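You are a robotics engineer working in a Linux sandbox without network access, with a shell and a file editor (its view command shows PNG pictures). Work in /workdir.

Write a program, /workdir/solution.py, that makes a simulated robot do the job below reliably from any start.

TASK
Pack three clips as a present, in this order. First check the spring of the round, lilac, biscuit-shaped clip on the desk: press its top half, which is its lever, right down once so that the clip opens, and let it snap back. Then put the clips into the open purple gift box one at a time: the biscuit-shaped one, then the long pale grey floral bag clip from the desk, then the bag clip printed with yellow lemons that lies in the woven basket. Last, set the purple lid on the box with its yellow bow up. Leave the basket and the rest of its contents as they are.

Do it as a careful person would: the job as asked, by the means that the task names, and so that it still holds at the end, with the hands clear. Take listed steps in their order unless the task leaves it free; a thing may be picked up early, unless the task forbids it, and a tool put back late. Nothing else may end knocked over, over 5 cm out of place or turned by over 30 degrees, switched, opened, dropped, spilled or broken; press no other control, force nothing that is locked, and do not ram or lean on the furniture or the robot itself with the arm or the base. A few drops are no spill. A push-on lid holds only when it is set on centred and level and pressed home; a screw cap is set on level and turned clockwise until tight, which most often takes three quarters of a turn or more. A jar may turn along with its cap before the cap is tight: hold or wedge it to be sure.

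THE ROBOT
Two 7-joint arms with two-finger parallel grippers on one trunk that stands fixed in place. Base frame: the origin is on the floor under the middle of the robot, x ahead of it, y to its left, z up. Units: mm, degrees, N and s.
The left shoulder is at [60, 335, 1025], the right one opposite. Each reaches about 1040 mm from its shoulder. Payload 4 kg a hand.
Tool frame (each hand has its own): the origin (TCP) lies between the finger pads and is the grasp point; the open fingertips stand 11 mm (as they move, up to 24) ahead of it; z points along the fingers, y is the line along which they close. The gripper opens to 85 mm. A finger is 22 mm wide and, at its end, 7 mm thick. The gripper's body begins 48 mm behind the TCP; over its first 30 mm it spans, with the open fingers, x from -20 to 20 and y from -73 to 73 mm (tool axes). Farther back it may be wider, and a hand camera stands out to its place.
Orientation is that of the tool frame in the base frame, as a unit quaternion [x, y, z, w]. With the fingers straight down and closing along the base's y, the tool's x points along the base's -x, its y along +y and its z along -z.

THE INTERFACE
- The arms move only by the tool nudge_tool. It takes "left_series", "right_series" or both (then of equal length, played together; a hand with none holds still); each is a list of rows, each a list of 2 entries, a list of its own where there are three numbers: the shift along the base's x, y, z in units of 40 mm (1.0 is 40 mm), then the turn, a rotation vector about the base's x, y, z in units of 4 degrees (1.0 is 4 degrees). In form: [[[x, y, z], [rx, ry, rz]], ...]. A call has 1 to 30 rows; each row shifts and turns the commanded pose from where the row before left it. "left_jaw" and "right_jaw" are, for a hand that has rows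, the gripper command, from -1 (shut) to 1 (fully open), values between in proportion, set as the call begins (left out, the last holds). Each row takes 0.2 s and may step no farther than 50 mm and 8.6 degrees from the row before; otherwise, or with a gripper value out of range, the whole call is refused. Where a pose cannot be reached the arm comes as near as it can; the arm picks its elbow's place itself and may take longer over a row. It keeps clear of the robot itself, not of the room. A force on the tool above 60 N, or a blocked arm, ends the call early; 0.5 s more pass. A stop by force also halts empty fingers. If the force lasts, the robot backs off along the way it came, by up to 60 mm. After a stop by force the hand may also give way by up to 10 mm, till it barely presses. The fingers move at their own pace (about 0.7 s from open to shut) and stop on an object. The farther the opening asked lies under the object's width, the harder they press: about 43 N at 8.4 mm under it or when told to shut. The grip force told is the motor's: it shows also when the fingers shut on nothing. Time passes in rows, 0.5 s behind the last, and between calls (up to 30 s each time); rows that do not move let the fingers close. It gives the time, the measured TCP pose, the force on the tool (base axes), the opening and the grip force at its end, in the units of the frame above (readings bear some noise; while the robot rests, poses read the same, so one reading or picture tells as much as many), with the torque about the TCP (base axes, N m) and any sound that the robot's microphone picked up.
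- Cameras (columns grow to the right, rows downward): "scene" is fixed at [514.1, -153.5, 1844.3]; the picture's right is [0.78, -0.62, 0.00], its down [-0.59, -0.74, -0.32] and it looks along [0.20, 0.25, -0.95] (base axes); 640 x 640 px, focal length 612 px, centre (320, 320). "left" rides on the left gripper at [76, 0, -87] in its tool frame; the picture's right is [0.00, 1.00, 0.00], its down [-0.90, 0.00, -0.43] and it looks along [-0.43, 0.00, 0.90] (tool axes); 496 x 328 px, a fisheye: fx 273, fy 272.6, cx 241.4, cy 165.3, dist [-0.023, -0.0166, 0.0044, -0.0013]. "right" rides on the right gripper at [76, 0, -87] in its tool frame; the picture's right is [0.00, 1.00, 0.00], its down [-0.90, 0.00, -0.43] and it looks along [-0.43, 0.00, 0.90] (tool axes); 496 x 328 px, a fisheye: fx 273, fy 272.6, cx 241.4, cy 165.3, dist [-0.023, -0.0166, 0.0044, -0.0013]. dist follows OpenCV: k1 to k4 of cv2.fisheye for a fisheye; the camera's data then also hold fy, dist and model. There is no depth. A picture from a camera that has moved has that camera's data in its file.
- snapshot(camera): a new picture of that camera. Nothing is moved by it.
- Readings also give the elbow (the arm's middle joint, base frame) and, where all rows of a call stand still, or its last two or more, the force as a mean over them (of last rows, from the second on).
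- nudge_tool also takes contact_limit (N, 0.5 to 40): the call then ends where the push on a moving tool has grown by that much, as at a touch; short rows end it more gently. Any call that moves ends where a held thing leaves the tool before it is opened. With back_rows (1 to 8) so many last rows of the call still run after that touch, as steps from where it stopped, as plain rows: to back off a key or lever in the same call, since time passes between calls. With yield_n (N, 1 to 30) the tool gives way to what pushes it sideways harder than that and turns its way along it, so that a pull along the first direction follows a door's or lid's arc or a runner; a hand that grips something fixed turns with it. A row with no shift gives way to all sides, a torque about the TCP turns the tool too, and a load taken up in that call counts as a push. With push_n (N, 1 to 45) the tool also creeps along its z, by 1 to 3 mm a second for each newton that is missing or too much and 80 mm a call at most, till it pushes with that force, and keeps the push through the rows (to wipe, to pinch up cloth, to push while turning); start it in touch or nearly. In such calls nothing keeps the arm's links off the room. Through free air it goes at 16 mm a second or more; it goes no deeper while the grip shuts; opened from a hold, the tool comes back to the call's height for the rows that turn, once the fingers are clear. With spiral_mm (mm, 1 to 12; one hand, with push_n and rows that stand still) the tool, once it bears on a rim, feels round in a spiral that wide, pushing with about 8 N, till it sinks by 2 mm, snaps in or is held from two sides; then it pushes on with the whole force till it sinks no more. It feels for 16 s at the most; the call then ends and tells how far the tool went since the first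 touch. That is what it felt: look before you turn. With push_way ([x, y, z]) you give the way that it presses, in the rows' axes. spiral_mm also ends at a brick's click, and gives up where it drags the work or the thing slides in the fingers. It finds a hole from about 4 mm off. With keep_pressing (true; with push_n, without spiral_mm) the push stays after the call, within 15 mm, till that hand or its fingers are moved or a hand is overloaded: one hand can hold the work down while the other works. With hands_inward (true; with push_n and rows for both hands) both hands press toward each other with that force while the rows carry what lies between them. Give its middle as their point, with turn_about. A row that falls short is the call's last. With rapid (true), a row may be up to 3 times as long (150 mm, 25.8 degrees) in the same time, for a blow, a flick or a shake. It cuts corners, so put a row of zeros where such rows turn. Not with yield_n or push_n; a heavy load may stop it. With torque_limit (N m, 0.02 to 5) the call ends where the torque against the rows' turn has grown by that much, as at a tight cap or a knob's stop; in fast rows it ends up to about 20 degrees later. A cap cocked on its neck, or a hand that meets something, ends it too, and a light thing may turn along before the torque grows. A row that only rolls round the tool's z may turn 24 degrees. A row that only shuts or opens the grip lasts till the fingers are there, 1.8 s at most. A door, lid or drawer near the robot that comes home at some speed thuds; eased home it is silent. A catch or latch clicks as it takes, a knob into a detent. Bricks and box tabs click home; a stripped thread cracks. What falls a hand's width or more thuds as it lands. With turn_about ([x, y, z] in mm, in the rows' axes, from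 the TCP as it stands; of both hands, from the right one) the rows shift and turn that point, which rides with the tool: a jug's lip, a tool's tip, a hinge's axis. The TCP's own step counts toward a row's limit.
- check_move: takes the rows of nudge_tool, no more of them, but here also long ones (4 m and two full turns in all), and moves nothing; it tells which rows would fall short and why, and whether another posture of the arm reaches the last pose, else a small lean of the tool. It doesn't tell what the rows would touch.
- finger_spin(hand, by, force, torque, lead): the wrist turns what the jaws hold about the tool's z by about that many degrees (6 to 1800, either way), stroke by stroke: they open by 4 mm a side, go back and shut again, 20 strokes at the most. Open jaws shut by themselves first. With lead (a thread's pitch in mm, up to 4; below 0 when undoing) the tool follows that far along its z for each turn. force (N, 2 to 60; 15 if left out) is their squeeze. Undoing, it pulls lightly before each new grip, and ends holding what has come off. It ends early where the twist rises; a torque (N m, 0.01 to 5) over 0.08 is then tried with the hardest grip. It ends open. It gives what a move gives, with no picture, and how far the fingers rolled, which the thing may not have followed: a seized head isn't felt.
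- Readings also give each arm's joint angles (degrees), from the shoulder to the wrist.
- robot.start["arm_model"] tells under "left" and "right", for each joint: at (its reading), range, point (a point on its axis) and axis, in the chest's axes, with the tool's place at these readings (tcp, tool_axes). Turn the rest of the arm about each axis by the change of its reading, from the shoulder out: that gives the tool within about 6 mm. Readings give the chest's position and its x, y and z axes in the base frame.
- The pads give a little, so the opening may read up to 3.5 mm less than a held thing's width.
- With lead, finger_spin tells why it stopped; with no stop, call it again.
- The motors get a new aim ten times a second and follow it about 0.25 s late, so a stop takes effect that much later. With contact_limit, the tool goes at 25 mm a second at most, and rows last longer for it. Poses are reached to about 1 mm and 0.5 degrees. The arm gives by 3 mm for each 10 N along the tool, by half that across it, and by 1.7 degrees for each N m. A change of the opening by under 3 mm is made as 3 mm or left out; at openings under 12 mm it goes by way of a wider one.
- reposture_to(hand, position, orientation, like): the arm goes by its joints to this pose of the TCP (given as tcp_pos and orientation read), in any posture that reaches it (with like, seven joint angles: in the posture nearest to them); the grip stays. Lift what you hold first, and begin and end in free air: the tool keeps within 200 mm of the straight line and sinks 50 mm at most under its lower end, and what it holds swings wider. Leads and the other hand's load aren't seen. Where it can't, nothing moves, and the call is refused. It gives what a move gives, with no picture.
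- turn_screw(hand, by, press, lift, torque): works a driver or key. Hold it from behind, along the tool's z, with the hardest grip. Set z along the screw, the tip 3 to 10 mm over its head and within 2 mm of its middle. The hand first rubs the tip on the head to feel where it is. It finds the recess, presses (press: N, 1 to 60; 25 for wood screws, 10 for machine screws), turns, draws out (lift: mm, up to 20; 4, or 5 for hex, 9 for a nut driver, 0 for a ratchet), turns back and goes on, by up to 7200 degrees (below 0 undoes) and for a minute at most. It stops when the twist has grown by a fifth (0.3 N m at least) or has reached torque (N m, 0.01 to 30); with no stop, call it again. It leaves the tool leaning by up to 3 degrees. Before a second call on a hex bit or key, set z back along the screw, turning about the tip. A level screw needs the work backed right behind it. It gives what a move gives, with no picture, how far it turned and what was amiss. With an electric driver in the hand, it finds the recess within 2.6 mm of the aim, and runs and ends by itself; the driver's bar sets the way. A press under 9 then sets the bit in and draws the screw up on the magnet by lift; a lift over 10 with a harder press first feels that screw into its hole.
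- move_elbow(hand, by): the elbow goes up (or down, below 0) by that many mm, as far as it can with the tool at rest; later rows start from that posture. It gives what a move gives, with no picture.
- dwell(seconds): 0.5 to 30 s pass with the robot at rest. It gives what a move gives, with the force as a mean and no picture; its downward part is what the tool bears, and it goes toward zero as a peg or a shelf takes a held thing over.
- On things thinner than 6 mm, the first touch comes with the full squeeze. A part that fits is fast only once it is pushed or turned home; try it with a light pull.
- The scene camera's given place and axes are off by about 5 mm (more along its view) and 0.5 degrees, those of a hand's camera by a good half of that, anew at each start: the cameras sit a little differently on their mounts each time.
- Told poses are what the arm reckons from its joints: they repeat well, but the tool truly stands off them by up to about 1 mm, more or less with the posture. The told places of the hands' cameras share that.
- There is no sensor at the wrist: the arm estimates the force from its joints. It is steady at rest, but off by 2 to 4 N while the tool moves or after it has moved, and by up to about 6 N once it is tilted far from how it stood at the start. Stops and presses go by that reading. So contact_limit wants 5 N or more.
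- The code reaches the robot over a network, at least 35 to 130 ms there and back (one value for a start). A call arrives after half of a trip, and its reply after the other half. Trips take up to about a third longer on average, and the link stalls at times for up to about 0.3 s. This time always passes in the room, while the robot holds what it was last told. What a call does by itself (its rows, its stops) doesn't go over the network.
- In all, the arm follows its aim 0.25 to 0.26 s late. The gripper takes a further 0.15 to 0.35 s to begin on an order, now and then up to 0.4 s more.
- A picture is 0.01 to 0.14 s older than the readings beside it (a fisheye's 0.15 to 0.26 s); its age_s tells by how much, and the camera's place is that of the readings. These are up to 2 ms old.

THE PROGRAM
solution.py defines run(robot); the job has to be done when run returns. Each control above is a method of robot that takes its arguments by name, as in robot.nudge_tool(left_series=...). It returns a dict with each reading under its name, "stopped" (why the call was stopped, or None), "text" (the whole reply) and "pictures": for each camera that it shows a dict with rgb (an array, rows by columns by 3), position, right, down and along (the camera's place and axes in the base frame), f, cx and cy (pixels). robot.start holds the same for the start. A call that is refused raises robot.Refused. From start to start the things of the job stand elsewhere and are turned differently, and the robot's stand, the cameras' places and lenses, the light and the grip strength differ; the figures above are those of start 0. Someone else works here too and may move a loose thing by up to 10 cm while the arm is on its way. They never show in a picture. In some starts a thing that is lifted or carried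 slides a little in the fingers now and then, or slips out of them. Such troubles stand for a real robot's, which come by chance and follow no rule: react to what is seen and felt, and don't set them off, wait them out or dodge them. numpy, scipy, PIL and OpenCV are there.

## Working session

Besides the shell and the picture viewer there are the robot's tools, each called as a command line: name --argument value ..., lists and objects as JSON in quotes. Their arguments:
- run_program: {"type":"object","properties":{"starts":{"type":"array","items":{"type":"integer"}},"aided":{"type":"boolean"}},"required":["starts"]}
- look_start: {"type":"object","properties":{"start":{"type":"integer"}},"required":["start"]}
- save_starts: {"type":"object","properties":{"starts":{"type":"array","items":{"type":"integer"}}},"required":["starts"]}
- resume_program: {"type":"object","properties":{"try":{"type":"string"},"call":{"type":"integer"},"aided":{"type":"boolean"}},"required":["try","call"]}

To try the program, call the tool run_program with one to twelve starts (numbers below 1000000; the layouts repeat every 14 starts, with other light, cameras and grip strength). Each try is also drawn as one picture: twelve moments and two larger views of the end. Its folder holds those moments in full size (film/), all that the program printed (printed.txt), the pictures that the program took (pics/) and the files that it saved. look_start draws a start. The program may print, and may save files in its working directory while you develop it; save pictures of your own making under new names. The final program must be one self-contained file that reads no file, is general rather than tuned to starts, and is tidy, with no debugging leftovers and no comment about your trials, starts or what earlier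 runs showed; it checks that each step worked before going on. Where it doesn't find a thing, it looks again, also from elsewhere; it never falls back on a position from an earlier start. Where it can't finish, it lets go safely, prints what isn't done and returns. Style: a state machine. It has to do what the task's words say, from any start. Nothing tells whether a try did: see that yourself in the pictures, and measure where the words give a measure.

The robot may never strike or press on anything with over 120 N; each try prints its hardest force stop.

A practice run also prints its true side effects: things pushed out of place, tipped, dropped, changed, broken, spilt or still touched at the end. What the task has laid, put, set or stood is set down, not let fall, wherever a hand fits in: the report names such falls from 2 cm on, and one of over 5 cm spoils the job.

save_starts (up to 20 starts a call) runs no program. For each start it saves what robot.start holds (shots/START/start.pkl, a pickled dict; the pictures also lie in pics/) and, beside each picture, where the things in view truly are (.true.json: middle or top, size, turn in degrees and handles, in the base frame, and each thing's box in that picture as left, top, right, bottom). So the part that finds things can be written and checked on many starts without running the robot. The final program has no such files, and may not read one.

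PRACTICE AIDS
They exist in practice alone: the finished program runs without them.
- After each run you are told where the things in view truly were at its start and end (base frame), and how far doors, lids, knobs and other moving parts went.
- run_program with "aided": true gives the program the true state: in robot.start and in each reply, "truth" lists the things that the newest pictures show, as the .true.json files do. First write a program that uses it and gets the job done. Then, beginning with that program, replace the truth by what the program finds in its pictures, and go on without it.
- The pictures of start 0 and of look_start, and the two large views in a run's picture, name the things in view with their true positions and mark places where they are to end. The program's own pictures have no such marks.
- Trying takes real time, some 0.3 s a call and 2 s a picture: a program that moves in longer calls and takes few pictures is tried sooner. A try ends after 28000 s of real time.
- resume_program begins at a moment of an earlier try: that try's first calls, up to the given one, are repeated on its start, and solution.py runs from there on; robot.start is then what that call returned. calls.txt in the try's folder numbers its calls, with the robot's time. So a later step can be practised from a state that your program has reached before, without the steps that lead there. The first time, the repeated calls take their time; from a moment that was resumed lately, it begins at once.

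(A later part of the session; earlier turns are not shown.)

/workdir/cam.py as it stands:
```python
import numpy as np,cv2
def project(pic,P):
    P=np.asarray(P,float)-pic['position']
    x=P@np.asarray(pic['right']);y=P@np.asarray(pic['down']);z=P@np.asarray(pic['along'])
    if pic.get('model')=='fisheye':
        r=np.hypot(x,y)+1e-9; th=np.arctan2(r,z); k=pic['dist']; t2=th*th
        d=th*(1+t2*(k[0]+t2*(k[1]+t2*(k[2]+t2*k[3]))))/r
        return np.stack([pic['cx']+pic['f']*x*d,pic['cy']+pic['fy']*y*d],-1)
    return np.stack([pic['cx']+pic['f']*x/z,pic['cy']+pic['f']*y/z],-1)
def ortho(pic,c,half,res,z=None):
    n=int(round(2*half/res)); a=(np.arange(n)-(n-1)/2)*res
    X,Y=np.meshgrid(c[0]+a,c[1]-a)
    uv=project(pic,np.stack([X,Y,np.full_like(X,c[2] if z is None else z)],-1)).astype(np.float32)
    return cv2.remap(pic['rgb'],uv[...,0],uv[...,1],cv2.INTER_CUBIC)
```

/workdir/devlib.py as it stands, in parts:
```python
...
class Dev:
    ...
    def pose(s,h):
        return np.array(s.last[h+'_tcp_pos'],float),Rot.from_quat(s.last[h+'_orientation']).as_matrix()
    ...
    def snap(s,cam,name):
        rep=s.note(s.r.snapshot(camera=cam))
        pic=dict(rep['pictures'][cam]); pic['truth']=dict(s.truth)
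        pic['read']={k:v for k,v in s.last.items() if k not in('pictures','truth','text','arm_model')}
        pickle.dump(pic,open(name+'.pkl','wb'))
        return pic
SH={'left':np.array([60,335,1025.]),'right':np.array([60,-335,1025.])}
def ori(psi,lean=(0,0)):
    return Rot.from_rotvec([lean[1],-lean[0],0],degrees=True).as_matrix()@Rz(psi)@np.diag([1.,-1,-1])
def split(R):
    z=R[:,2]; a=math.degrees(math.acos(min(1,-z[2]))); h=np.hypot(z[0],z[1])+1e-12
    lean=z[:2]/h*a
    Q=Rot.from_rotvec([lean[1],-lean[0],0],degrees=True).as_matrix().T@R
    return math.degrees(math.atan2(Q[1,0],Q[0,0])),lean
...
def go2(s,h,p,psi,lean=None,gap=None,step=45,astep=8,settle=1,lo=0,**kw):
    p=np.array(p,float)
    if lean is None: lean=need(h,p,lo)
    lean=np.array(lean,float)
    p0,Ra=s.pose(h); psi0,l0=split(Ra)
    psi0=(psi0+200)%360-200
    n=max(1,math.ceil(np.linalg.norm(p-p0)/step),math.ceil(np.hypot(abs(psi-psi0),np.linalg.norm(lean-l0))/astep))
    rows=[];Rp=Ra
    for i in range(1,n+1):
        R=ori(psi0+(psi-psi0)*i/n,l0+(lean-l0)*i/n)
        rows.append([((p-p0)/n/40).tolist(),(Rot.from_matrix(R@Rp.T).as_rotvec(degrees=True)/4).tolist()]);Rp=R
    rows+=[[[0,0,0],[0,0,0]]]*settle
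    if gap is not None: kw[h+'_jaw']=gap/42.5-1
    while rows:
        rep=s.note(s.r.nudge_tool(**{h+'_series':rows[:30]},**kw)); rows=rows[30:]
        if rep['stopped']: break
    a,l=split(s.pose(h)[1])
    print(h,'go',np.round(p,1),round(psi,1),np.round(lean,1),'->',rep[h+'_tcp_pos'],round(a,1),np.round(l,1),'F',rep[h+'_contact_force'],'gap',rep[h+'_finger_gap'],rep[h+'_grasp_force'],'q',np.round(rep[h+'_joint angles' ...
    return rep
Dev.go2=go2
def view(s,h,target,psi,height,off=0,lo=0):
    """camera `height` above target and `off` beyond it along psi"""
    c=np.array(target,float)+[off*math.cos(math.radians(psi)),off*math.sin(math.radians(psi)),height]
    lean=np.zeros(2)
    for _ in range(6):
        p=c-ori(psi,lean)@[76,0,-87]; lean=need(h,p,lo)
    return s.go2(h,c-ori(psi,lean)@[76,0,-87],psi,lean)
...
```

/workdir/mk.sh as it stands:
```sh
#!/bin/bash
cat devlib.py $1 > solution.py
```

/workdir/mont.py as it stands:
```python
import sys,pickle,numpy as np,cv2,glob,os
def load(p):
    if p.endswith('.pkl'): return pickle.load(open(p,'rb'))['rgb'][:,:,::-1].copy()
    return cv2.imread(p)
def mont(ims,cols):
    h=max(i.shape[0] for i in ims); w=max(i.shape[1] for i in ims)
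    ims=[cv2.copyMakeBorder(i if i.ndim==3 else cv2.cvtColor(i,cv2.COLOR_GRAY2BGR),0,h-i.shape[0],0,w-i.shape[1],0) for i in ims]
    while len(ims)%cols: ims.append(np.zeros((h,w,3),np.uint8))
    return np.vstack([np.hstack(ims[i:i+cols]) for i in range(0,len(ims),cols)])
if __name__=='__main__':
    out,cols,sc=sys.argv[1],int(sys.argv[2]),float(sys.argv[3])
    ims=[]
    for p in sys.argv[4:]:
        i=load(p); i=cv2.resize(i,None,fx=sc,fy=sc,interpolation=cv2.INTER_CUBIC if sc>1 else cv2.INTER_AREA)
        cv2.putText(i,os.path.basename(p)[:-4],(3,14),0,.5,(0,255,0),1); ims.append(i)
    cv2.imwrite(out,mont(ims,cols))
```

run_program --starts '[0]' --aided true

```text
start 0: the program ran to its end; ended at 60 s after 54 calls; force stops 0; side effects: none; picture: runs/003_start0/film.png
truly, at the start (base frame, mm): biscuit clip lever middle [608.0, 132.0, 770.0], turned to -0.0 degrees (shut 0.0, open 16.0); biscuit shaped clip middle [609.0, 132.0, 764.0], turned 114.0 degrees; gift box middle [681.0, -85.0, 808.0], turned 3.0 degrees; grey floral bag clip middle [889.0, -149.0, 765.0], turned 103.0 degrees; lemon print bag clip middle [880.0, 333.0, 775.0], turned -69.0 degrees; box lid middle [667.0, -306.0, 786.0], turned -77.0 degrees
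truly, at the end (base frame, mm): biscuit clip lever middle [608.0, 132.0, 770.0], turned to -0.0 degrees (shut 0.0, open 16.0); biscuit shaped clip middle [609.0, 132.0, 764.0], turned 114.0 degrees; gift box middle [681.0, -85.0, 808.0], turned 3.0 degrees; grey floral bag clip middle [889.0, -149.0, 765.0], turned 103.0 degrees; lemon print bag clip middle [887.0, 332.0, 775.0], turned -71.0 degrees; box lid middle [667.0, -306.0, 786.0], turned -77.0 degrees; long marker cap middle [877.0, 231.0, 775.0], turned 82.0 degrees; lilac crystal pen middle [912.0, 246.0, 774.0], turned 84.0 degrees; white pencil middle [931.0, 235.0, 774.0], turned 83.0 degrees; lemon print bag clip lever middle [885.0, 331.0, 781.0], turned to -0.0 degrees (shut 0.0, open 20.0); black twin marker middle [941.0, 222.0, 775.0], turned 82.0 degrees; teal highlighter middle [936.0, 278.0, 776.0], turned 82.0 degrees; floral click pen middle [923.0, 293.0, 775.0], turned 85.0 degrees; giant paper clip middle [940.0, 259.0, 771.0], turned -91.0 degrees; beaded pen middle [961.0, 206.0, 775.0], turned 84.0 degrees; flower sticky note pad middle [990.0, 159.0, 772.0], turned -91.0 degrees
truly, parts that move: biscuit clip lever turns from 0 (shut) to 16 (open) degrees: -0 at the start, -0 to -0 on the way, -0 at the end; lemon print bag clip lever turns from 0 (shut) to 20 (open) degrees: -0 at the start, -0 to -0 on the way, -0 at the end; correction tape supply reel turns from 0 (shut) to 360 (open) degrees: -0 at the start, -0 to -0 on the way, -0 at the end; correction tape takeup reel turns from 0 (shut) to 360 (open) degrees: -0 at the start, -0 to -0 on the way, -0 at the end
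0.6] gap 85.1 0.1 q [  1  72  11  21 -12  60  64] None t 27.9
left go [918.8 318.2 881.1] 60 [29.  -0.6] -> [919.3, 319.3, 881.0] 60.0 [29.2 -0.9] F [-1.9, -0.9, -0.7] gap 85.1 0.0 q [  5  70  25  25 -28  59 -53] None t 32.1
left go [600. 200. 950.] 0 [ 0. -0.] -> [599.4, 199.2, 950.0] 0.2 [0.2 0. ] F [0.1, 1.0, -1.5] gap 85.1 0.1 q [ 22  38  16  71 -10  72  -6] None t 34.8
right go [ 600. -200. 1000.] 0 [0. 0.] -> [496.0, -174.7, 1045.8] -110.0 [0.1 0.5] F [-1.7, 0.1, 2.1] gap 85.1 0.1 q [ -15   66 -116   79   68  117  176] None t 37.4
right go [ 845.8 -154.9  858. ] 10 [18.5  4.2] -> [495.4, -174.1, 1044.5] -109.5 [0.5 0.1] F [-1.6, -0.6, 2.0] gap 85.1 0.1 q [ -15   66 -115   79   68  117  176] None t 38.2
right go [ 840.4 -156.2  800.4] 10 [15.6  3.6] -> [495.6, -173.9, 1043.4] -109.5 [0.5 0.1] F [-1.3, -0.7, 2.1] gap 85.1 0.0 q [ -15   66 -115   79   68  117  176] None t 39.0
right go [ 941.8 -143.7  833.7] 100 [36.2  7.8] -> [495.7, -173.3, 1042.1] -109.0 [0.8 0.4] F [-1.7, -0.6, 1.3] gap 85.1 0.2 q [ -15   66 -116   80   69  118  176] None t 40.1
right go [ 939.8 -131.1  830. ] -70 [36.   8.4] -> [498.2, -172.5, 1039.9] -109.0 [1.5 0.5] F [-1.8, -0.7, 0.7] gap 85.1 0.0 q [ -15   67 -116   80   70  117  176] None t 41.0
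right go [ 600. -200. 1000.] 0 [0. 0.] -> [497.4, -172.0, 1039.7] -109.0 [1.5 0.5] F [-1.3, -1.0, 0.5] gap 85.1 0.1 q [ -15   67 -116   80   70  117  175] None t 41.8
left go [ 600.  120. 1000.] 0 [0. 0.] -> [599.6, 119.3, 999.2] -0.3 [-0.1  0.3] F [0.0, 0.2, -0.8] gap 39.5 0.0 q [ 29  40  16  58 -10  83 -15] None t 43.7
right go [ 600. -200.  960.] -90 [ 0. 45.] -> [498.9, -172.7, 1036.3] -108.6 [1.7 1.8] F [-0.8, 0.0, 0.2] gap 85.1 0.0 q [ -15   68 -118   81   71  117  175] None t 44.5
left go [ 600.  120. 1000.] -90 [0. 0.] -> [599.8, 120.0, 1000.7] -89.7 [-0.2  0.2] F [0.4, 0.4, -0.5] gap 39.5 0.1 q [20 40 -4 57  2 83 67] None t 47.7
left go [ 600.  120. 1000.] 90 [0. 0.] -> [599.6, 119.4, 1001.0] 89.8 [ 0.1 -0.1] F [-0.8, 0.6, -1.0] gap 39.5 0.0 q [ 37  42  35  59 -23  86 -97] None t 53.2
[599.6, 119.5, 1001.0] [0.709, 0.705, 0.0, 0.001]
[599.6, 119.5, 1001.1] [0.709, 0.705, 0.0, 0.001]
[599.6, 119.5, 1001.1] [0.709, 0.705, 0.0, 0.001]
[599.6, 119.5, 1001.1] [0.709, 0.705, 0.0, 0.001]
[601.1, 119.6, 1001.2] [0.709, 0.705, 0.0, 0.001]
[601.0, 119.7, 1001.2] [0.709, 0.705, 0.0, 0.001]
[601.0, 119.7, 1001.2] [0.709, 0.705, 0.0, 0.001]
[602.5, 119.6, 1001.1] [0.709, 0.705, 0.0, 0.001]
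[602.4, 119.7, 1000.9] [0.709, 0.705, 0.0, 0.001]
```

```bash
cd /workdir; R=runs/003_start0; head -15 $R/printed.txt | cut -c1-200; python3 -c "
import pickle,cv2,numpy as np
from cam import *
from mont import mont
ims=[]
for n in range(7):
    p=pickle.load(open(f'$R/b{n}.pkl','rb'))
    u,v=project(p,[608,132,770]).astype(int)
    i=p['rgb'][v-45:v+45,u-50:u+50,::-1].astype(float)
    i=np.clip(i*255/np.percentile(i,99.5),0,255).astype(np.uint8)
    ims.append(cv2.resize(i,None,fx=3,fy=3,interpolation=cv2.INTER_CUBIC))
cv2.imwrite('tmp/m.png',mont(ims,4))
"; python3 mont.py tmp/m2.png 2 1.4 $R/{l0,l2,l3,l4}.pkl
```

```text
left go [608. 132. 970.] -180 [ 0. -0.] -> [608.3, 131.7, 969.5] -180.0 [-0.1  0.1] F [-0.9, 0.0, -0.7] gap 85.1 0.1 q [  7  44 -30  60  20  81 148] None t 1.8
left go [584. 132. 798.] -180 [ 0. -0.] -> [583.5, 132.6, 798.0] 180.0 [0. 0.] F [-0.5, -0.2, -1.0] gap 85.1 0.0 q [  6  52 -27  80  26  55 141] None t 3.4
left go [591. 115. 798.] -135 [ 0. -0.] -> [591.1, 115.2, 798.2] -135.1 [0. 0.] F [-0.5, 0.9, -0.8] gap 85.1 0.0 q [ 14  51 -15  77  14  54 103] None t 5.4
left go [608. 108. 798.] -90 [ 0. -0.] -> [608.3, 107.4, 798.0] -90.2 [-0.1  0.1] F [-1.3, 0.2, -0.2] gap 85.1 0.0 q [20 52 -4 72  4 56 66] None t 7.6
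left go [625. 115. 798.] -45 [ 0. -0.] -> [625.1, 115.6, 798.6] -45.0 [-0.   0.3] F [-1.4, -0.4, -1.1] gap 85.1 0.1 q [24 54  7 69 -6 58 28] None t 9.7
left go [632. 132. 798.] 0 [ 0. -0.] -> [630.7, 131.7, 797.5] 0.3 [0.1 0. ] F [-0.1, -0.4, -0.8] gap 85.1 0.1 q [ 28  54  18  69 -17  59  -8] None t 11.7
left go [625. 149. 798.] 45 [ 0. -0.] -> [625.9, 149.4, 798.1] 45.0 [ 0.  -0.1] F [0.3, 0.8, -1.3] gap 85.1 0.1 q [ 32  54  30  72 -28  60 -44] None t 13.8
left go [608. 156. 798.] 90 [ 0. -0.] -> [607.5, 155.3, 798.4] 89.8 [0.  0.2] F [0.4, -0.1, 0.2] gap 85.1 0.0 q [ 38  55  39  78 -36  61 -82] None t 15.8
left go [608. 132. 970.] 0 [ 0. -0.] -> [607.7, 132.7, 969.6] -0.0 [0.1 0.2] F [-0.2, -0.4, 0.2] gap 85.1 0.1 q [ 30  41  22  62 -14  79 -10] None t 19.1
left go [834.6 332.9 968.8] 0 [18. -0.] -> [834.5, 332.8, 969.5] -0.0 [17.8 -0.1] F [-0.5, -1.0, -0.3] gap 85.1 0.0 q [  3  61  19  23 -18  79   5] None t 22.0
left go [822.  333.  875.1] 0 [11. -0.] -> [821.7, 332.7, 875.4] -0.1 [11.  -0.1] F [-0.5, -1.1, -0.3] gap 85.1 0.0 q [  3  67  19  24 -18  78   5] None t 24.2
left go [818.5 333.  827.2] 0 [ 9. -0.] -> [819.7, 338.1, 842.0] 0.3 [10.1  1.3] F [-5.8, 2.5, 16.7] gap 86.5 2.0 q [  4  69  19  27 -17  75   4] None t 25.5
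left go [918.8 347.5 881. ] -60 [29.   0.4] -> [917.5, 343.0, 866.0] -60.2 [27.6  0.8] F [-1.0, -1.4, -0.6] gap 85.1 0.1 q [  1  72  11  21 -12  60  64] None t 27.9
left go [918.8 318.2 881.1] 60 [29.  -0.6] -> [919.3, 319.3, 881.0] 60.0 [29.2 -0.9] F [-1.9, -0.9, -0.7] gap 85.1 0.0 q [  5  70  25  25 -28  59 -53] None t 32.1
left go [600. 200. 950.] 0 [ 0. -0.] -> [599.4, 199.2, 950.0] 0.2 [0.2 0. ] F [0.1, 1.0, -1.5] gap 85.1 0.1 q [ 22  38  16  71 -10  72  -6] None t 34.8
```

View /workdir/tmp/m.png

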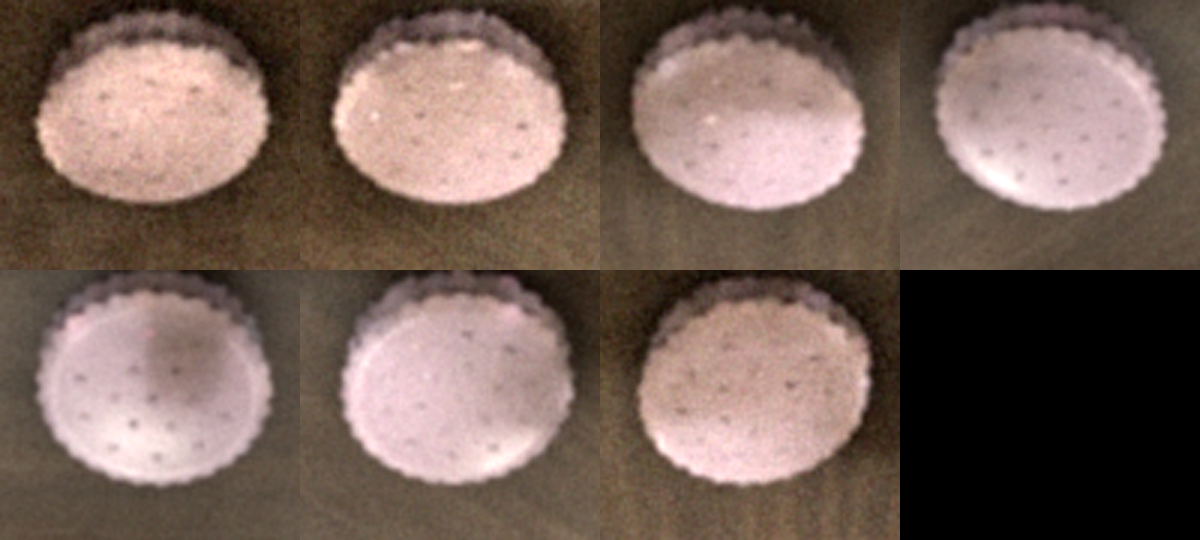

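View /workdir/tmp/m2.png

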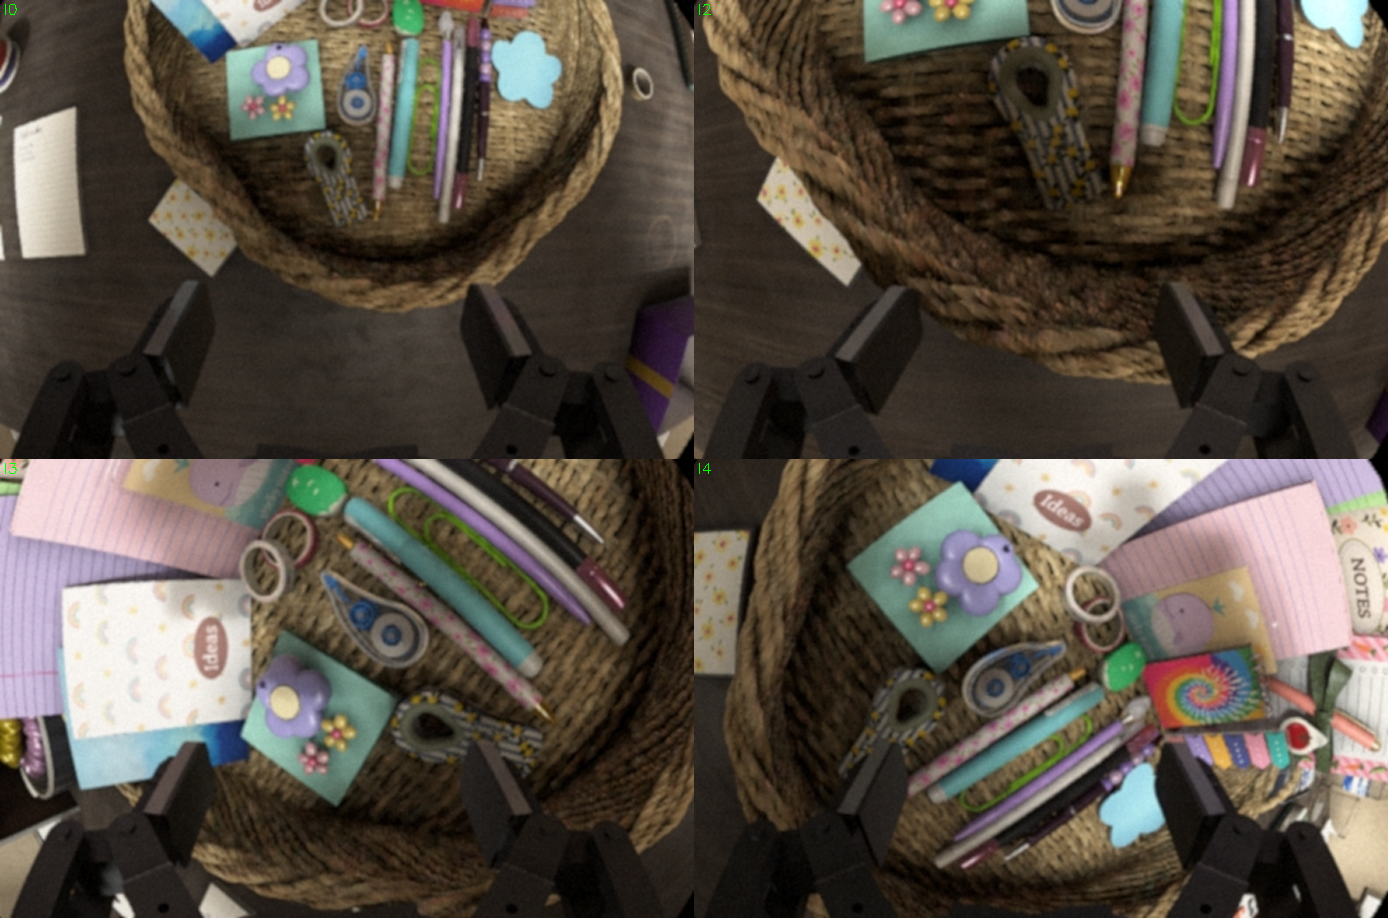

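```bash
cd /workdir; python3 - <<'E'
s=open('devlib.py').read()
s=s.replace("""    p0,Ra=s.pose(h); psi0,l0=split(Ra)
    psi0=(psi0+200)%360-200
""","""    if not hasattr(s,'cmd'): s.cmd={a:s.pose(a) for a in SH}
    p0,Ra=s.cmd[h]; psi0,l0=split(Ra)
    psi0=(psi0+215)%360-215 if h=='left' else (psi0+145)%360-145
""").replace("""    a,l=split(s.pose(h)[1])
""","""    a,l=split(s.pose(h)[1])
    s.cmd[h]=s.pose(h) if rep['stopped'] or 'short' in rep['text'] else (p,ori(psi,lean))
    extra=[x for x in rep['text'].split('\\n') if not x.startswith(('left_','right_','chest','clock')) and 'joints allow' not in x]
    if extra: print('   ',extra)
""")
open('devlib.py','w').write(s)
E
cat > e3.py <<'E'
def run(robot):
    D=Dev(robot); T=D.truth
    g=np.array(T['grey floral bag clip']['centre'])
    D.go2('right',[600,-200,1000],0)
    D.view('right',g,10,200,0); D.snap('right','g0')
    D.view('right',g,10,130,0); D.snap('right','g1')
    D.view('right',g,100,150,0); D.snap('right','g2')
    D.go2('right',g+[-30,-60,60],-70,(20,15)); D.snap('right','g3')
    D.go2('right',g+[-60,0,50],180,(25,5)); D.snap('right','g4')
    D.go2('right',[700,-200,1000],0)
    D.go2('left',[600,120,1000],0,(0,0),gap=40)
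    D.go2('right',[600,-160,960],90,(0,55)); D.snap('right','h0')
    D.go2('left',[600,120,1000],-90,(0,0)); D.snap('right','h1')
    D.go2('left',[600,120,1000],90,(0,0)); D.snap('right','h2')
    D.go2('left',[600,120,1000],45,(0,0),gap=0); D.snap('right','h3')
    D.go2('right',[500,-300,1000],0,(0,0))
    b=np.array(T['biscuit clip lever']['pivot']); ax=T['biscuit clip lever']['axis']
    tail=np.array([ax[1],-ax[0],0]); print(tail)
    psi=math.degrees(math.atan2(ax[1],ax[0]))
    p=b+tail*18
    D.go2('left',[p[0],p[1],810],psi,(0,0),gap=0); D.snap('left','p0')
    for z in list(np.arange(804,783,-1.5))+[795,800,810]:
        r=D.go2('left',[p[0],p[1],z],psi,(0,0),settle=2)
        print('      ',T['biscuit clip lever'],T.get('biscuit shaped clip',{}).get('centre'),T.get('biscuit shaped clip',{}).get('tilt'))
        if z in (795,789,784.5): D.snap('left',f'p{int(z)}')
        if r['left_contact_force'][2]>35: break
    D.go2('left',[p[0],p[1],830],psi,(0,0))
E
./mk.sh e3.py
```

```text
(no output)
```

run_program --starts '[0]' --aided true

```text
start 0: the program ran to its end; ended at 79 s after 47 calls; force stops 0; side effects: none; picture: runs/004_start0/film.png
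truly, at the start (base frame, mm): biscuit clip lever middle [608.0, 132.0, 770.0], turned to -0.0 degrees (shut 0.0, open 16.0); biscuit shaped clip middle [609.0, 132.0, 764.0], turned 114.0 degrees; gift box middle [681.0, -85.0, 808.0], turned 3.0 degrees; grey floral bag clip middle [889.0, -149.0, 765.0], turned 103.0 degrees; lemon print bag clip middle [880.0, 333.0, 775.0], turned -69.0 degrees; box lid middle [667.0, -306.0, 786.0], turned -77.0 degrees
truly, at the end (base frame, mm): biscuit clip lever middle [610.0, 132.0, 770.0], turned to -0.0 degrees (shut 0.0, open 16.0); biscuit shaped clip middle [610.0, 132.0, 764.0], turned 114.0 degrees; gift box middle [681.0, -86.0, 808.0], turned 3.0 degrees; grey floral bag clip middle [875.0, -220.0, 765.0], turned 90.0 degrees; lemon print bag clip middle [880.0, 333.0, 775.0], turned -69.0 degrees; box lid middle [667.0, -306.0, 786.0], turned -77.0 degrees; long marker cap middle [871.0, 232.0, 775.0], turned 83.0 degrees; lilac crystal pen middle [905.0, 248.0, 774.0], turned 85.0 degrees; white pencil middle [925.0, 237.0, 774.0], turned 83.0 degrees; lemon print bag clip lever middle [877.0, 332.0, 781.0], turned to -0.0 degrees (shut 0.0, open 20.0); black twin marker middle [936.0, 224.0, 775.0], turned 83.0 degrees; teal highlighter middle [929.0, 280.0, 776.0], turned 82.0 degrees; giant paper clip middle [934.0, 260.0, 771.0], turned -90.0 degrees; floral click pen middle [916.0, 294.0, 774.0], turned 85.0 degrees; beaded pen middle [955.0, 208.0, 775.0], turned 85.0 degrees; flower sticky note pad middle [984.0, 162.0, 772.0], turned -90.0 degrees
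truly, parts that move: biscuit clip lever turns from 0 (shut) to 16 (open) degrees: -0 at the start, -0 to 16 on the way, -0 at the end; grey floral bag clip lever turns from 0 (shut) to 20 (open) degrees: -0 at the start, -0 to -0 on the way, -0 at the end; label maker power key slides from 0 (shut) to 2 (open) mm: -0 at the start, -0 to -0 on the way, -0 at the end; label maker print key slides from 0 (shut) to 2 (open) mm: -0 at the start, -0 to -0 on the way, -0 at the end; label maker space key slides from 0 (shut) to 2 (open) mm: -0 at the start, -0 to -0 on the way, -0 at the end; label maker delete key slides from 0 (shut) to 2 (open) mm: -0 at the start, -0 to -0 on the way, -0 at the end; embosser lever turns from -22 (shut) to 2 (open) degrees: -22 at the start, -22 to -22 on the way, -22 at the end; label maker letter X key slides from 0 (shut) to 2 (open) mm: -0 at the start, -0 to -0 on the way, -0 at the end
.0], 'pivot': [610.0, 131.0, 767.0], 'now': 16.0, 'shut_open': [0.0, 16.0]} [611.0, 132.0, 764.0] 1
left go [591.6 124.6 787.5] -65.7 [0. 0.] -> [592.6, 123.5, 793.3] -65.3 [ 0.5 -0.1] F [-2.4, 0.6, 9.6] gap 0.0 34.1 q [ 15  50 -11  78  11  52  37] None t 72.3
       {'name': 'biscuit clip lever', 'centre': [610.0, 131.0, 770.0], 'moves': 'turns', 'axis': [0.41, -0.91, 0.0], 'pivot': [611.0, 131.0, 767.0], 'now': 16.0, 'shut_open': [0.0, 16.0]} [612.0, 132.0, 764.0] 1
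left go [591.6 124.6 786. ] -65.7 [0. 0.] -> [592.8, 123.5, 793.2] -65.3 [ 0.6 -0.1] F [-2.2, 0.3, 12.1] gap 0.0 34.9 q [ 15  50 -11  78  11  52  37] None t 73.4
       {'name': 'biscuit clip lever', 'centre': [610.0, 131.0, 770.0], 'moves': 'turns', 'axis': [0.41, -0.91, 0.0], 'pivot': [611.0, 131.0, 767.0], 'now': 16.0, 'shut_open': [0.0, 16.0]} [612.0, 132.0, 764.0] 1
left go [591.6 124.6 784.5] -65.7 [0. 0.] -> [593.6, 123.7, 793.0] -65.3 [ 0.7 -0.2] F [-2.2, 0.2, 12.3] gap 0.0 34.3 q [ 15  50 -11  78  11  52  37] None t 74.6
       {'name': 'biscuit clip lever', 'centre': [611.0, 131.0, 770.0], 'moves': 'turns', 'axis': [0.41, -0.91, 0.0], 'pivot': [612.0, 131.0, 767.0], 'now': 16.0, 'shut_open': [0.0, 16.0]} [613.0, 131.0, 764.0] 1
left go [591.6 124.6 795. ] -65.7 [0. 0.] -> [592.3, 124.6, 797.1] -65.4 [0.4 0. ] F [-0.4, 1.0, 0.9] gap 0.0 32.4 q [ 15  50 -11  78  11  52  37] None t 75.9
       {'name': 'biscuit clip lever', 'centre': [609.0, 132.0, 771.0], 'moves': 'turns', 'axis': [0.4, -0.91, 0.0], 'pivot': [610.0, 132.0, 768.0], 'now': 5.0, 'shut_open': [0.0, 16.0]} [611.0, 132.0, 765.0] 3
left go [591.6 124.6 800. ] -65.7 [0. 0.] -> [591.4, 124.5, 800.2] -65.4 [ 0.3 -0. ] F [-1.2, 0.7, -1.9] gap 0.0 34.9 q [ 15  50 -11  78  11  53  37] None t 77.1
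       {'name': 'biscuit clip lever', 'centre': [610.0, 132.0, 770.0], 'moves': 'turns', 'axis': [0.4, -0.91, 0.0], 'pivot': [609.0, 132.0, 767.0], 'now': -0.0, 'shut_open': [0.0, 16.0]} [610.0, 132.0, 764.0] 0
left go [591.6 124.6 810. ] -65.7 [0. 0.] -> [591.2, 124.9, 810.4] -65.4 [ 0.3 -0. ] F [-0.5, -0.3, -2.6] gap 0.0 34.8 q [ 15  49 -11  77  10  54  37] None t 78.3
       {'name': 'biscuit clip lever', 'centre': [610.0, 132.0, 770.0], 'moves': 'turns', 'axis': [0.4, -0.91, 0.0], 'pivot': [609.0, 132.0, 767.0], 'now': -0.0, 'shut_open': [0.0, 16.0]} [610.0, 132.0, 764.0] 0
left go [591.6 124.6 830. ] -65.7 [0. 0.] -> [591.3, 124.9, 830.9] -65.4 [ 0.3 -0. ] F [-0.3, -0.5, -1.0] gap 0.0 34.7 q [ 15  47 -12  76  10  57  37] None t 79.2
```

```bash
cd /workdir; R=runs/004_start0; sed -e "s/{'name'.*'now'/now/" -e 's/ q \[.*\]\( None\)/\1/' -e "s/'shut_open': .0.0, 16.0.//" $R/printed.txt | cut -c1-170 | head -42;  python3 mont.py tmp/m2.png 3 1 $R/{g0,g1,g2,g3,g4,p789,h0,h1,h2}.pkl
```

```text
right go [ 600. -200. 1000.] 0 [0. 0.] -> [601.2, -198.8, 999.8] -0.1 [-0.2  0.1] F [-0.8, -0.1, -0.5] gap 85.1 0.0 None t 5.4
right go [ 845.8 -154.9  858. ] 10 [18.5  4.2] -> [846.5, -154.1, 857.9] 10.0 [18.4  4.4] F [1.3, -0.6, 0.2] gap 85.1 0.1 None t 7.5
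right go [ 840.4 -156.2  790.4] 10 [15.6  3.6] -> [841.3, -155.4, 791.0] 10.1 [15.6  3.8] F [1.6, -0.5, 0.7] gap 85.1 0.0 None t 8.8
right go [ 953.4 -217.1  847.5] 100 [36.7  4.8] -> [954.2, -217.0, 848.9] 100.1 [36.7  4.9] F [0.5, -0.4, 1.7] gap 85.1 0.0 None t 12.1
right go [ 859. -209.  825.] -70 [20. 15.] -> [859.4, -207.8, 825.7] -70.2 [19.9 14.9] F [1.1, -0.3, 1.0] gap 85.1 0.0 None t 17.5
right go [ 829. -149.  815.] 180 [25.  5.] -> [830.7, -146.5, 817.5] -179.9 [24.8  5.1] F [1.1, 0.6, 2.8] gap 85.1 0.1 None t 25.4
right go [ 700. -200. 1000.] 0 [0. 0.] -> [702.0, -197.7, 1001.1] 0.0 [0. 0.] F [0.4, -0.2, -0.6] gap 85.1 0.1 None t 30.9
left go [ 600.  120. 1000.] 0 [0. 0.] -> [599.9, 120.0, 1000.9] 0.1 [-0.   0.3] F [-1.3, 1.1, -0.2] gap 39.5 0.1 None t 36.3
right go [ 600. -160.  960.] 90 [ 0. 55.] -> [602.0, -157.2, 960.1] 89.9 [ 0.1 54.8] F [-0.3, -0.9, 1.7] gap 85.1 0.0 None t 39.8
left go [ 600.  120. 1000.] -90 [0. 0.] -> [600.3, 120.9, 1000.8] -89.8 [0.2 0. ] F [-0.6, -0.5, -1.0] gap 39.5 0.0 None t 43.1
left go [ 600.  120. 1000.] 90 [0. 0.] -> [599.9, 120.4, 1000.7] 90.3 [ 0.1 -0.1] F [-0.6, 0.3, -0.2] gap 39.5 0.1 None t 48.6
left go [ 600.  120. 1000.] 45 [0. 0.] -> [600.1, 121.2, 1001.0] 45.2 [-0.   0.1] F [-1.2, -0.5, -0.4] gap 0.0 35.0 None t 50.7
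right go [ 500. -300. 1000.] 0 [0. 0.] -> [503.1, -297.1, 1000.8] -0.0 [0.1 0.1] F [-0.5, 1.3, -0.2] gap 85.1 0.1 None t 54.4
[-0.91 -0.41  0.  ]
left go [591.6 124.6 810. ] -65.7 [0. 0.] -> [591.6, 124.4, 810.5] -65.5 [ 0.3 -0. ] F [-0.7, -0.1, 0.3] gap 0.0 34.9 None t 58.0
left go [591.6 124.6 804. ] -65.7 [0. 0.] -> [591.4, 124.7, 804.6] -65.4 [ 0.3 -0. ] F [-0.3, -0.3, 0.1] gap 0.0 34.3 None t 59.2
       now: -0.0, } [609.0, 132.0, 764.0] 0
left go [591.6 124.6 802.5] -65.7 [0. 0.] -> [591.3, 124.7, 803.4] -65.4 [ 0.3 -0. ] F [-0.2, 0.0, 0.9] gap 0.0 34.5 None t 60.4
       now: -0.0, } [609.0, 132.0, 764.0] 0
left go [591.6 124.6 801. ] -65.7 [0. 0.] -> [591.8, 124.5, 801.1] -65.4 [ 0.3 -0. ] F [-0.1, -0.6, 1.6] gap 0.0 34.4 None t 61.5
       now: -0.0, } [609.0, 132.0, 764.0] 0
left go [591.6 124.6 799.5] -65.7 [0. 0.] -> [591.7, 124.6, 800.2] -65.4 [ 0.3 -0. ] F [0.0, -0.9, 1.5] gap 0.0 34.3 None t 62.7
       now: -0.0, } [609.0, 132.0, 764.0] 0
left go [591.6 124.6 798. ] -65.7 [0. 0.] -> [591.6, 124.8, 798.7] -65.4 [ 0.3 -0. ] F [-1.3, -0.5, 3.2] gap 0.0 34.5 None t 63.9
       now: -0.0, } [609.0, 132.0, 764.0] 0
left go [591.6 124.6 796.5] -65.7 [0. 0.] -> [591.8, 124.4, 798.1] -65.4 [ 0.3 -0. ] F [-1.7, -0.5, 4.3] gap 0.0 33.0 None t 65.1
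       now: 2.2, } [609.0, 132.0, 764.0] 0
left go [591.6 124.6 795. ] -65.7 [0. 0.] -> [591.9, 124.1, 797.0] -65.4 [ 0.3 -0. ] F [-1.8, 0.0, 4.6] gap 0.0 32.9 None t 66.2
       now: 5.9, } [610.0, 132.0, 764.0] 0
left go [591.6 124.6 793.5] -65.7 [0. 0.] -> [591.6, 124.0, 795.6] -65.5 [ 0.4 -0.1] F [-1.3, 0.0, 5.4] gap 0.0 33.1 None t 67.5
       now: 9.3, } [610.0, 132.0, 764.0] 0
left go [591.6 124.6 792. ] -65.7 [0. 0.] -> [592.3, 124.0, 794.8] -65.5 [ 0.4 -0.1] F [-1.9, -0.2, 5.6] gap 0.0 34.3 None t 68.7
       now: 11.6, } [611.0, 132.0, 764.0] 1
    ['heard: thud']
left go [591.6 124.6 790.5] -65.7 [0. 0.] -> [592.1, 123.9, 793.4] -65.4 [ 0.4 -0.1] F [-1.9, 0.3, 6.6] gap 0.0 34.8 None t 69.8
       now: 16.0, } [611.0, 132.0, 764.0] 1
left go [591.6 124.6 789. ] -65.7 [0. 0.] -> [592.4, 123.8, 793.2] -65.3 [ 0.5 -0.1] F [-1.9, 0.4, 8.0] gap 0.0 34.6 None t 71.0
       now: 16.0, } [611.0, 132.0, 764.0] 1
left go [591.6 124.6 787.5] -65.7 [0. 0.] -> [592.6, 123.5, 793.3] -65.3 [ 0.5 -0.1] F [-2.4, 0.6, 9.6] gap 0.0 34.1 None t 72.3
       now: 16.0, } [612.0, 132.0, 764.0] 1
left go [591.6 124.6 786. ] -65.7 [0. 0.] -> [592.8, 123.5, 793.2] -65.3 [ 0.6 -0.1] F [-2.2, 0.3, 12.1] gap 0.0 34.9 None t 73.4
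       now: 16.0, } [612.0, 132.0, 764.0] 1
```

View /workdir/tmp/m2.png

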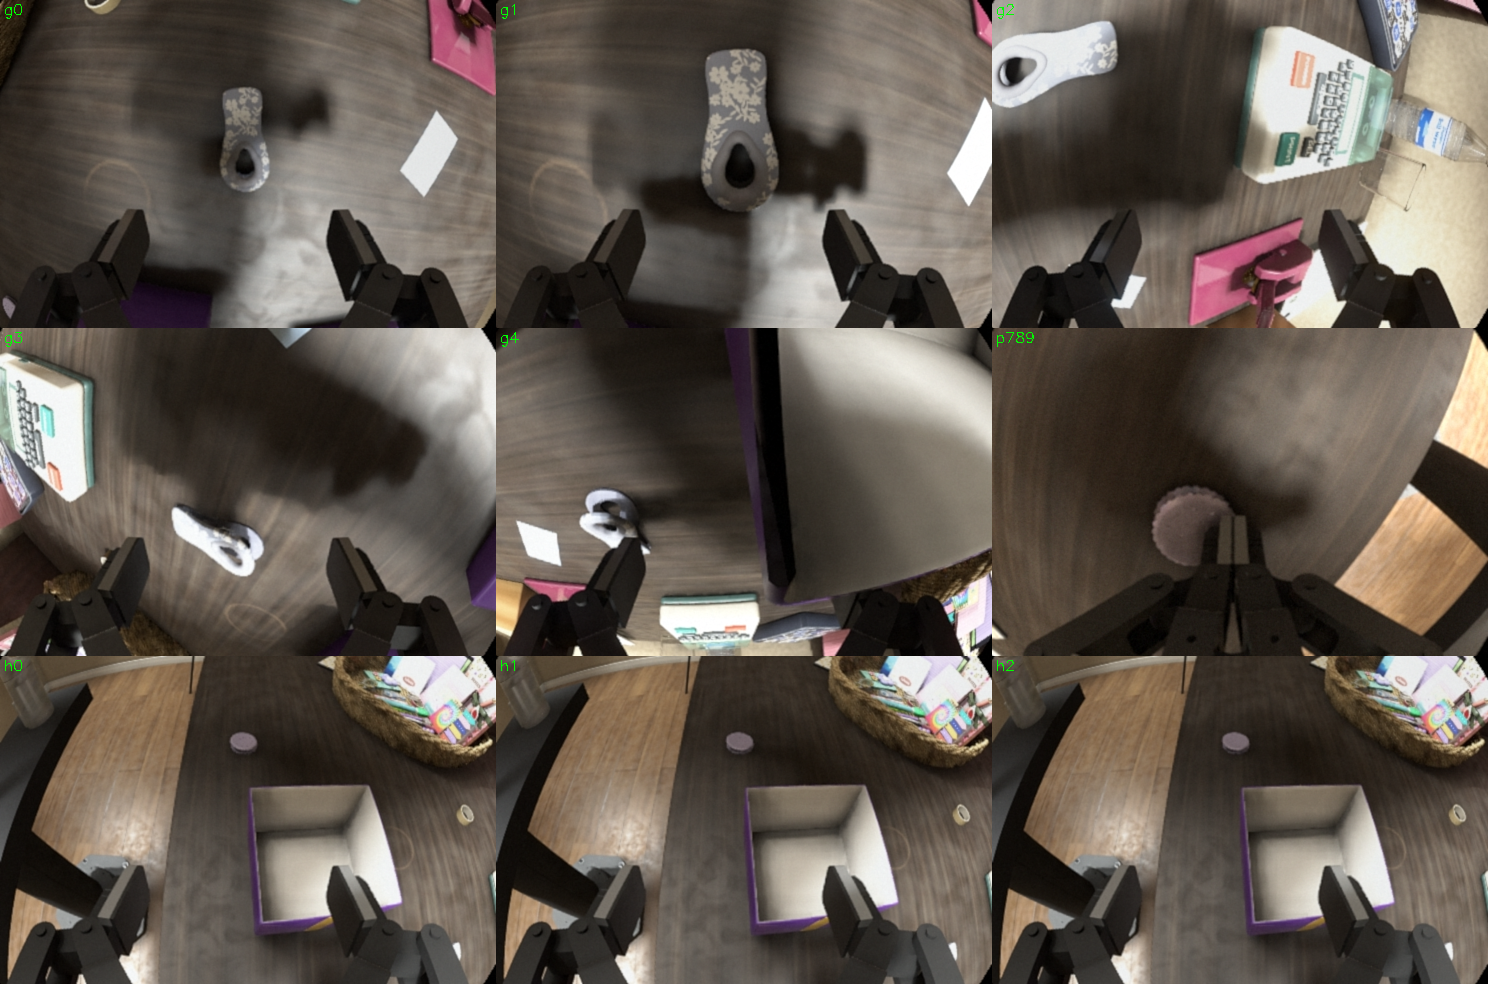

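```bash
cd /workdir; python3 -c "
import pickle
for n in range(5):
    p=pickle.load(open(f'runs/004_start0/g{n}.pkl','rb')); t=p['truth']['grey floral bag clip']; print(n,t['centre'],t['yaw'],p['read']['clock'])
"
cat > e4.py <<'E'
def run(robot):
    D=Dev(robot); T=D.truth
    D.go2('left',[560,130,960],0,(0,0),gap=45)
    D.go2('right',[560,-170,1040],0,(0,75)); D.snap('right','h0')
    D.go2('left',[560,130,960],-90,(0,0)); D.snap('right','h1')
    D.go2('left',[560,130,960],90,(0,0)); D.snap('right','h2')
    D.go2('left',[560,130,960],90,(0,0),gap=85,settle=5); D.snap('right','h3')
    D.go2('left',[560,130,960],-180,(0,0),gap=34); D.snap('right','h4')
    D.go2('right',[500,-300,1040],0,(0,0))
    l=np.array(T['lemon print bag clip']['centre'])
    D.go2('left',[700,333,1000],0)
    for k,(dx,dy) in enumerate([(-60,0),(0,70),(0,-70),(50,0)]):
        D.view('left',l+[dx,dy,0],0,240,0,lo=20); D.snap('left',f'l{k}')
    D.view('left',l,20,185,20,lo=20); D.snap('left',f'l4')
    D.go2('left',[700,333,1000],0)
E
./mk.sh e4.py
```

```text
0 [889.0, -149.0, 765.0] 103.0 7.5
1 [889.0, -149.0, 765.0] 103.0 8.8
2 [889.0, -149.0, 765.0] 103.0 12.1
3 [889.0, -149.0, 765.0] 103.0 17.5
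4 [875.0, -220.0, 765.0] 90.0 25.4
```

run_program --starts '[0]' --aided true

```text
start 0: the program ran to its end; ended at 50 s after 25 calls; force stops 0; side effects: none; picture: runs/005_start0/film.png
truly, at the start (base frame, mm): biscuit clip lever middle [608.0, 132.0, 770.0], turned to -0.0 degrees (shut 0.0, open 16.0); biscuit shaped clip middle [609.0, 132.0, 764.0], turned 114.0 degrees; gift box middle [681.0, -85.0, 808.0], turned 3.0 degrees; grey floral bag clip middle [889.0, -149.0, 765.0], turned 103.0 degrees; lemon print bag clip middle [880.0, 333.0, 775.0], turned -69.0 degrees; box lid middle [667.0, -306.0, 786.0], turned -77.0 degrees
truly, at the end (base frame, mm): biscuit clip lever middle [608.0, 132.0, 770.0], turned to -0.0 degrees (shut 0.0, open 16.0); biscuit shaped clip middle [609.0, 132.0, 764.0], turned 114.0 degrees; gift box middle [681.0, -85.0, 808.0], turned 3.0 degrees; grey floral bag clip middle [889.0, -149.0, 765.0], turned 103.0 degrees; lemon print bag clip middle [880.0, 333.0, 775.0], turned -69.0 degrees; box lid middle [667.0, -306.0, 786.0], turned -77.0 degrees; lemon print bag clip lever middle [877.0, 332.0, 781.0], turned to -0.0 degrees (shut 0.0, open 20.0); long marker cap middle [871.0, 232.0, 775.0], turned 83.0 degrees; floral pocket mirror middle [841.0, 455.0, 765.0], turned -130.0 degrees; floral click pen middle [916.0, 294.0, 774.0], turned 85.0 degrees; teal highlighter middle [929.0, 280.0, 776.0], turned 82.0 degrees; lilac crystal pen middle [905.0, 248.0, 774.0], turned 85.0 degrees; yellow flower magnet middle [936.0, 374.0, 783.0], turned -90.0 degrees; white pencil middle [925.0, 237.0, 774.0], turned 83.0 degrees; pink flower magnet middle [938.0, 398.0, 783.0],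 turned -90.0 degrees; correction tape supply reel middle [941.0, 316.0, 775.0], turned to -0.0 degrees (shut 0.0, open 360.0)
truly, parts that move: biscuit clip lever turns from 0 (shut) to 16 (open) degrees: -0 at the start, -0 to -0 on the way, -0 at the end; lemon print bag clip lever turns from 0 (shut) to 20 (open) degrees: -0 at the start, -0 to -0 on the way, -0 at the end; grey floral bag clip lever turns from 0 (shut) to 20 (open) degrees: -0 at the start, -0 to -0 on the way, -0 at the end; correction tape supply reel turns from 0 (shut) to 360 (open) degrees: -0 at the start, -0 to -0 on the way, -0 at the end; correction tape takeup reel turns from 0 (shut) to 360 (open) degrees: -0 at the start, -0 to -0 on the way, -0 at the end
left go [560. 130. 960.] 0 [0. 0.] -> [560.6, 129.5, 959.4] 0.2 [0. 0.] F [-0.2, 0.1, -0.7] gap 45.2 0.1 q [ 25  35   5  74  -3  71 -20] None t 5.4
right go [ 560. -170. 1040.] 0 [ 0. 75.] -> [561.0, -170.3, 1038.5] -0.1 [-0.3 75. ] F [-0.1, -2.3, 0.7] gap 85.1 0.0 q [-30  46 -25  88 -57  78  38] None t 11.2
left go [560. 130. 960.] -90 [0. 0.] -> [561.0, 129.8, 959.5] -89.8 [ 0.2 -0.1] F [-0.3, -0.2, -1.0] gap 45.2 0.0 q [ 12  36 -17  73  10  72  60] None t 14.4
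left go [560. 130. 960.] 90 [0. 0.] -> [560.8, 129.3, 958.7] 90.3 [0. 0.] F [-1.2, -0.5, -0.2] gap 45.2 0.2 q [ 37  36  28  74 -17  73 -99] None t 19.9
left go [560. 130. 960.] 90 [0. 0.] -> [560.6, 129.2, 960.0] 90.3 [0. 0.] F [-1.5, -0.6, -1.0] gap 85.1 0.0 q [ 37  36  28  74 -17  73 -99] None t 22.1
left go [560. 130. 960.] -180 [0. 0.] -> [560.7, 129.6, 959.6] -179.9 [ 0.1 -0.1] F [-0.7, 0.0, -0.7] gap 34.4 0.1 q [  2  40 -39  73  25  75 140] None t 30.4
right go [ 500. -300. 1040.] 0 [0. 0.] -> [500.8, -299.8, 1039.7] -0.2 [0.  0.1] F [-0.5, 0.2, -0.1] gap 85.1 0.0 q [-1 19 -6 85  2 76 -6] None t 33.2
left go [ 700.  333. 1000.] 0 [ 0. -0.] -> [700.9, 332.5, 998.5] 0.3 [ 0.1 -0.1] F [-0.6, 0.4, -0.5] gap 34.4 0.0 q [ 0 51  3 36 -2 93  1] None t 38.6
left go [778.3 332.9 907.3] 0 [20.  -0.1] -> [778.9, 332.4, 905.4] 0.5 [19.9 -0.1] F [-1.3, -0.9, 0.3] gap 34.4 0.2 q [ 0 49  2 61 -2 51  1] None t 40.1
left go [838.2 406.1 907.4] 0 [19.9  1.8] -> [838.7, 405.3, 905.9] 0.1 [19.9  1.5] F [-1.8, -0.1, -0.3] gap 34.4 0.0 q [-5 60  2 37 -2 63  7] None t 41.8
left go [838.2 259.7 907.4] 0 [19.9 -1.9] -> [839.1, 259.8, 905.8] 0.3 [19.8 -1.9] F [-1.0, -1.0, -0.2] gap 34.4 0.1 q [ 6 60  3 37 -3 63 -4] None t 44.1
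left go [901.8 332.9 903. ] 0 [27.  -0.1] -> [902.9, 331.1, 901.8] 0.1 [27.  -0.1] F [-1.8, -0.8, -0.3] gap 34.4 0.0 q [ 0 67  2 25 -3 61  1] None t 46.3
left go [861.4 312.9 854.1] 20 [20.  -0.6] -> [862.6, 311.5, 852.8] 20.1 [20.1 -0.4] F [0.5, -1.6, -1.1] gap 34.4 0.1 q [  2  66   5  33  -5  61 -20] None t 48.0
left go [ 700.  333. 1000.] 0 [ 0. -0.] -> [700.7, 332.0, 998.9] 0.5 [-0.1 -0.1] F [0.5, 0.6, -1.0] gap 34.4 0.0 q [ 0 51  2 36 -2 94  0] None t 50.0
```

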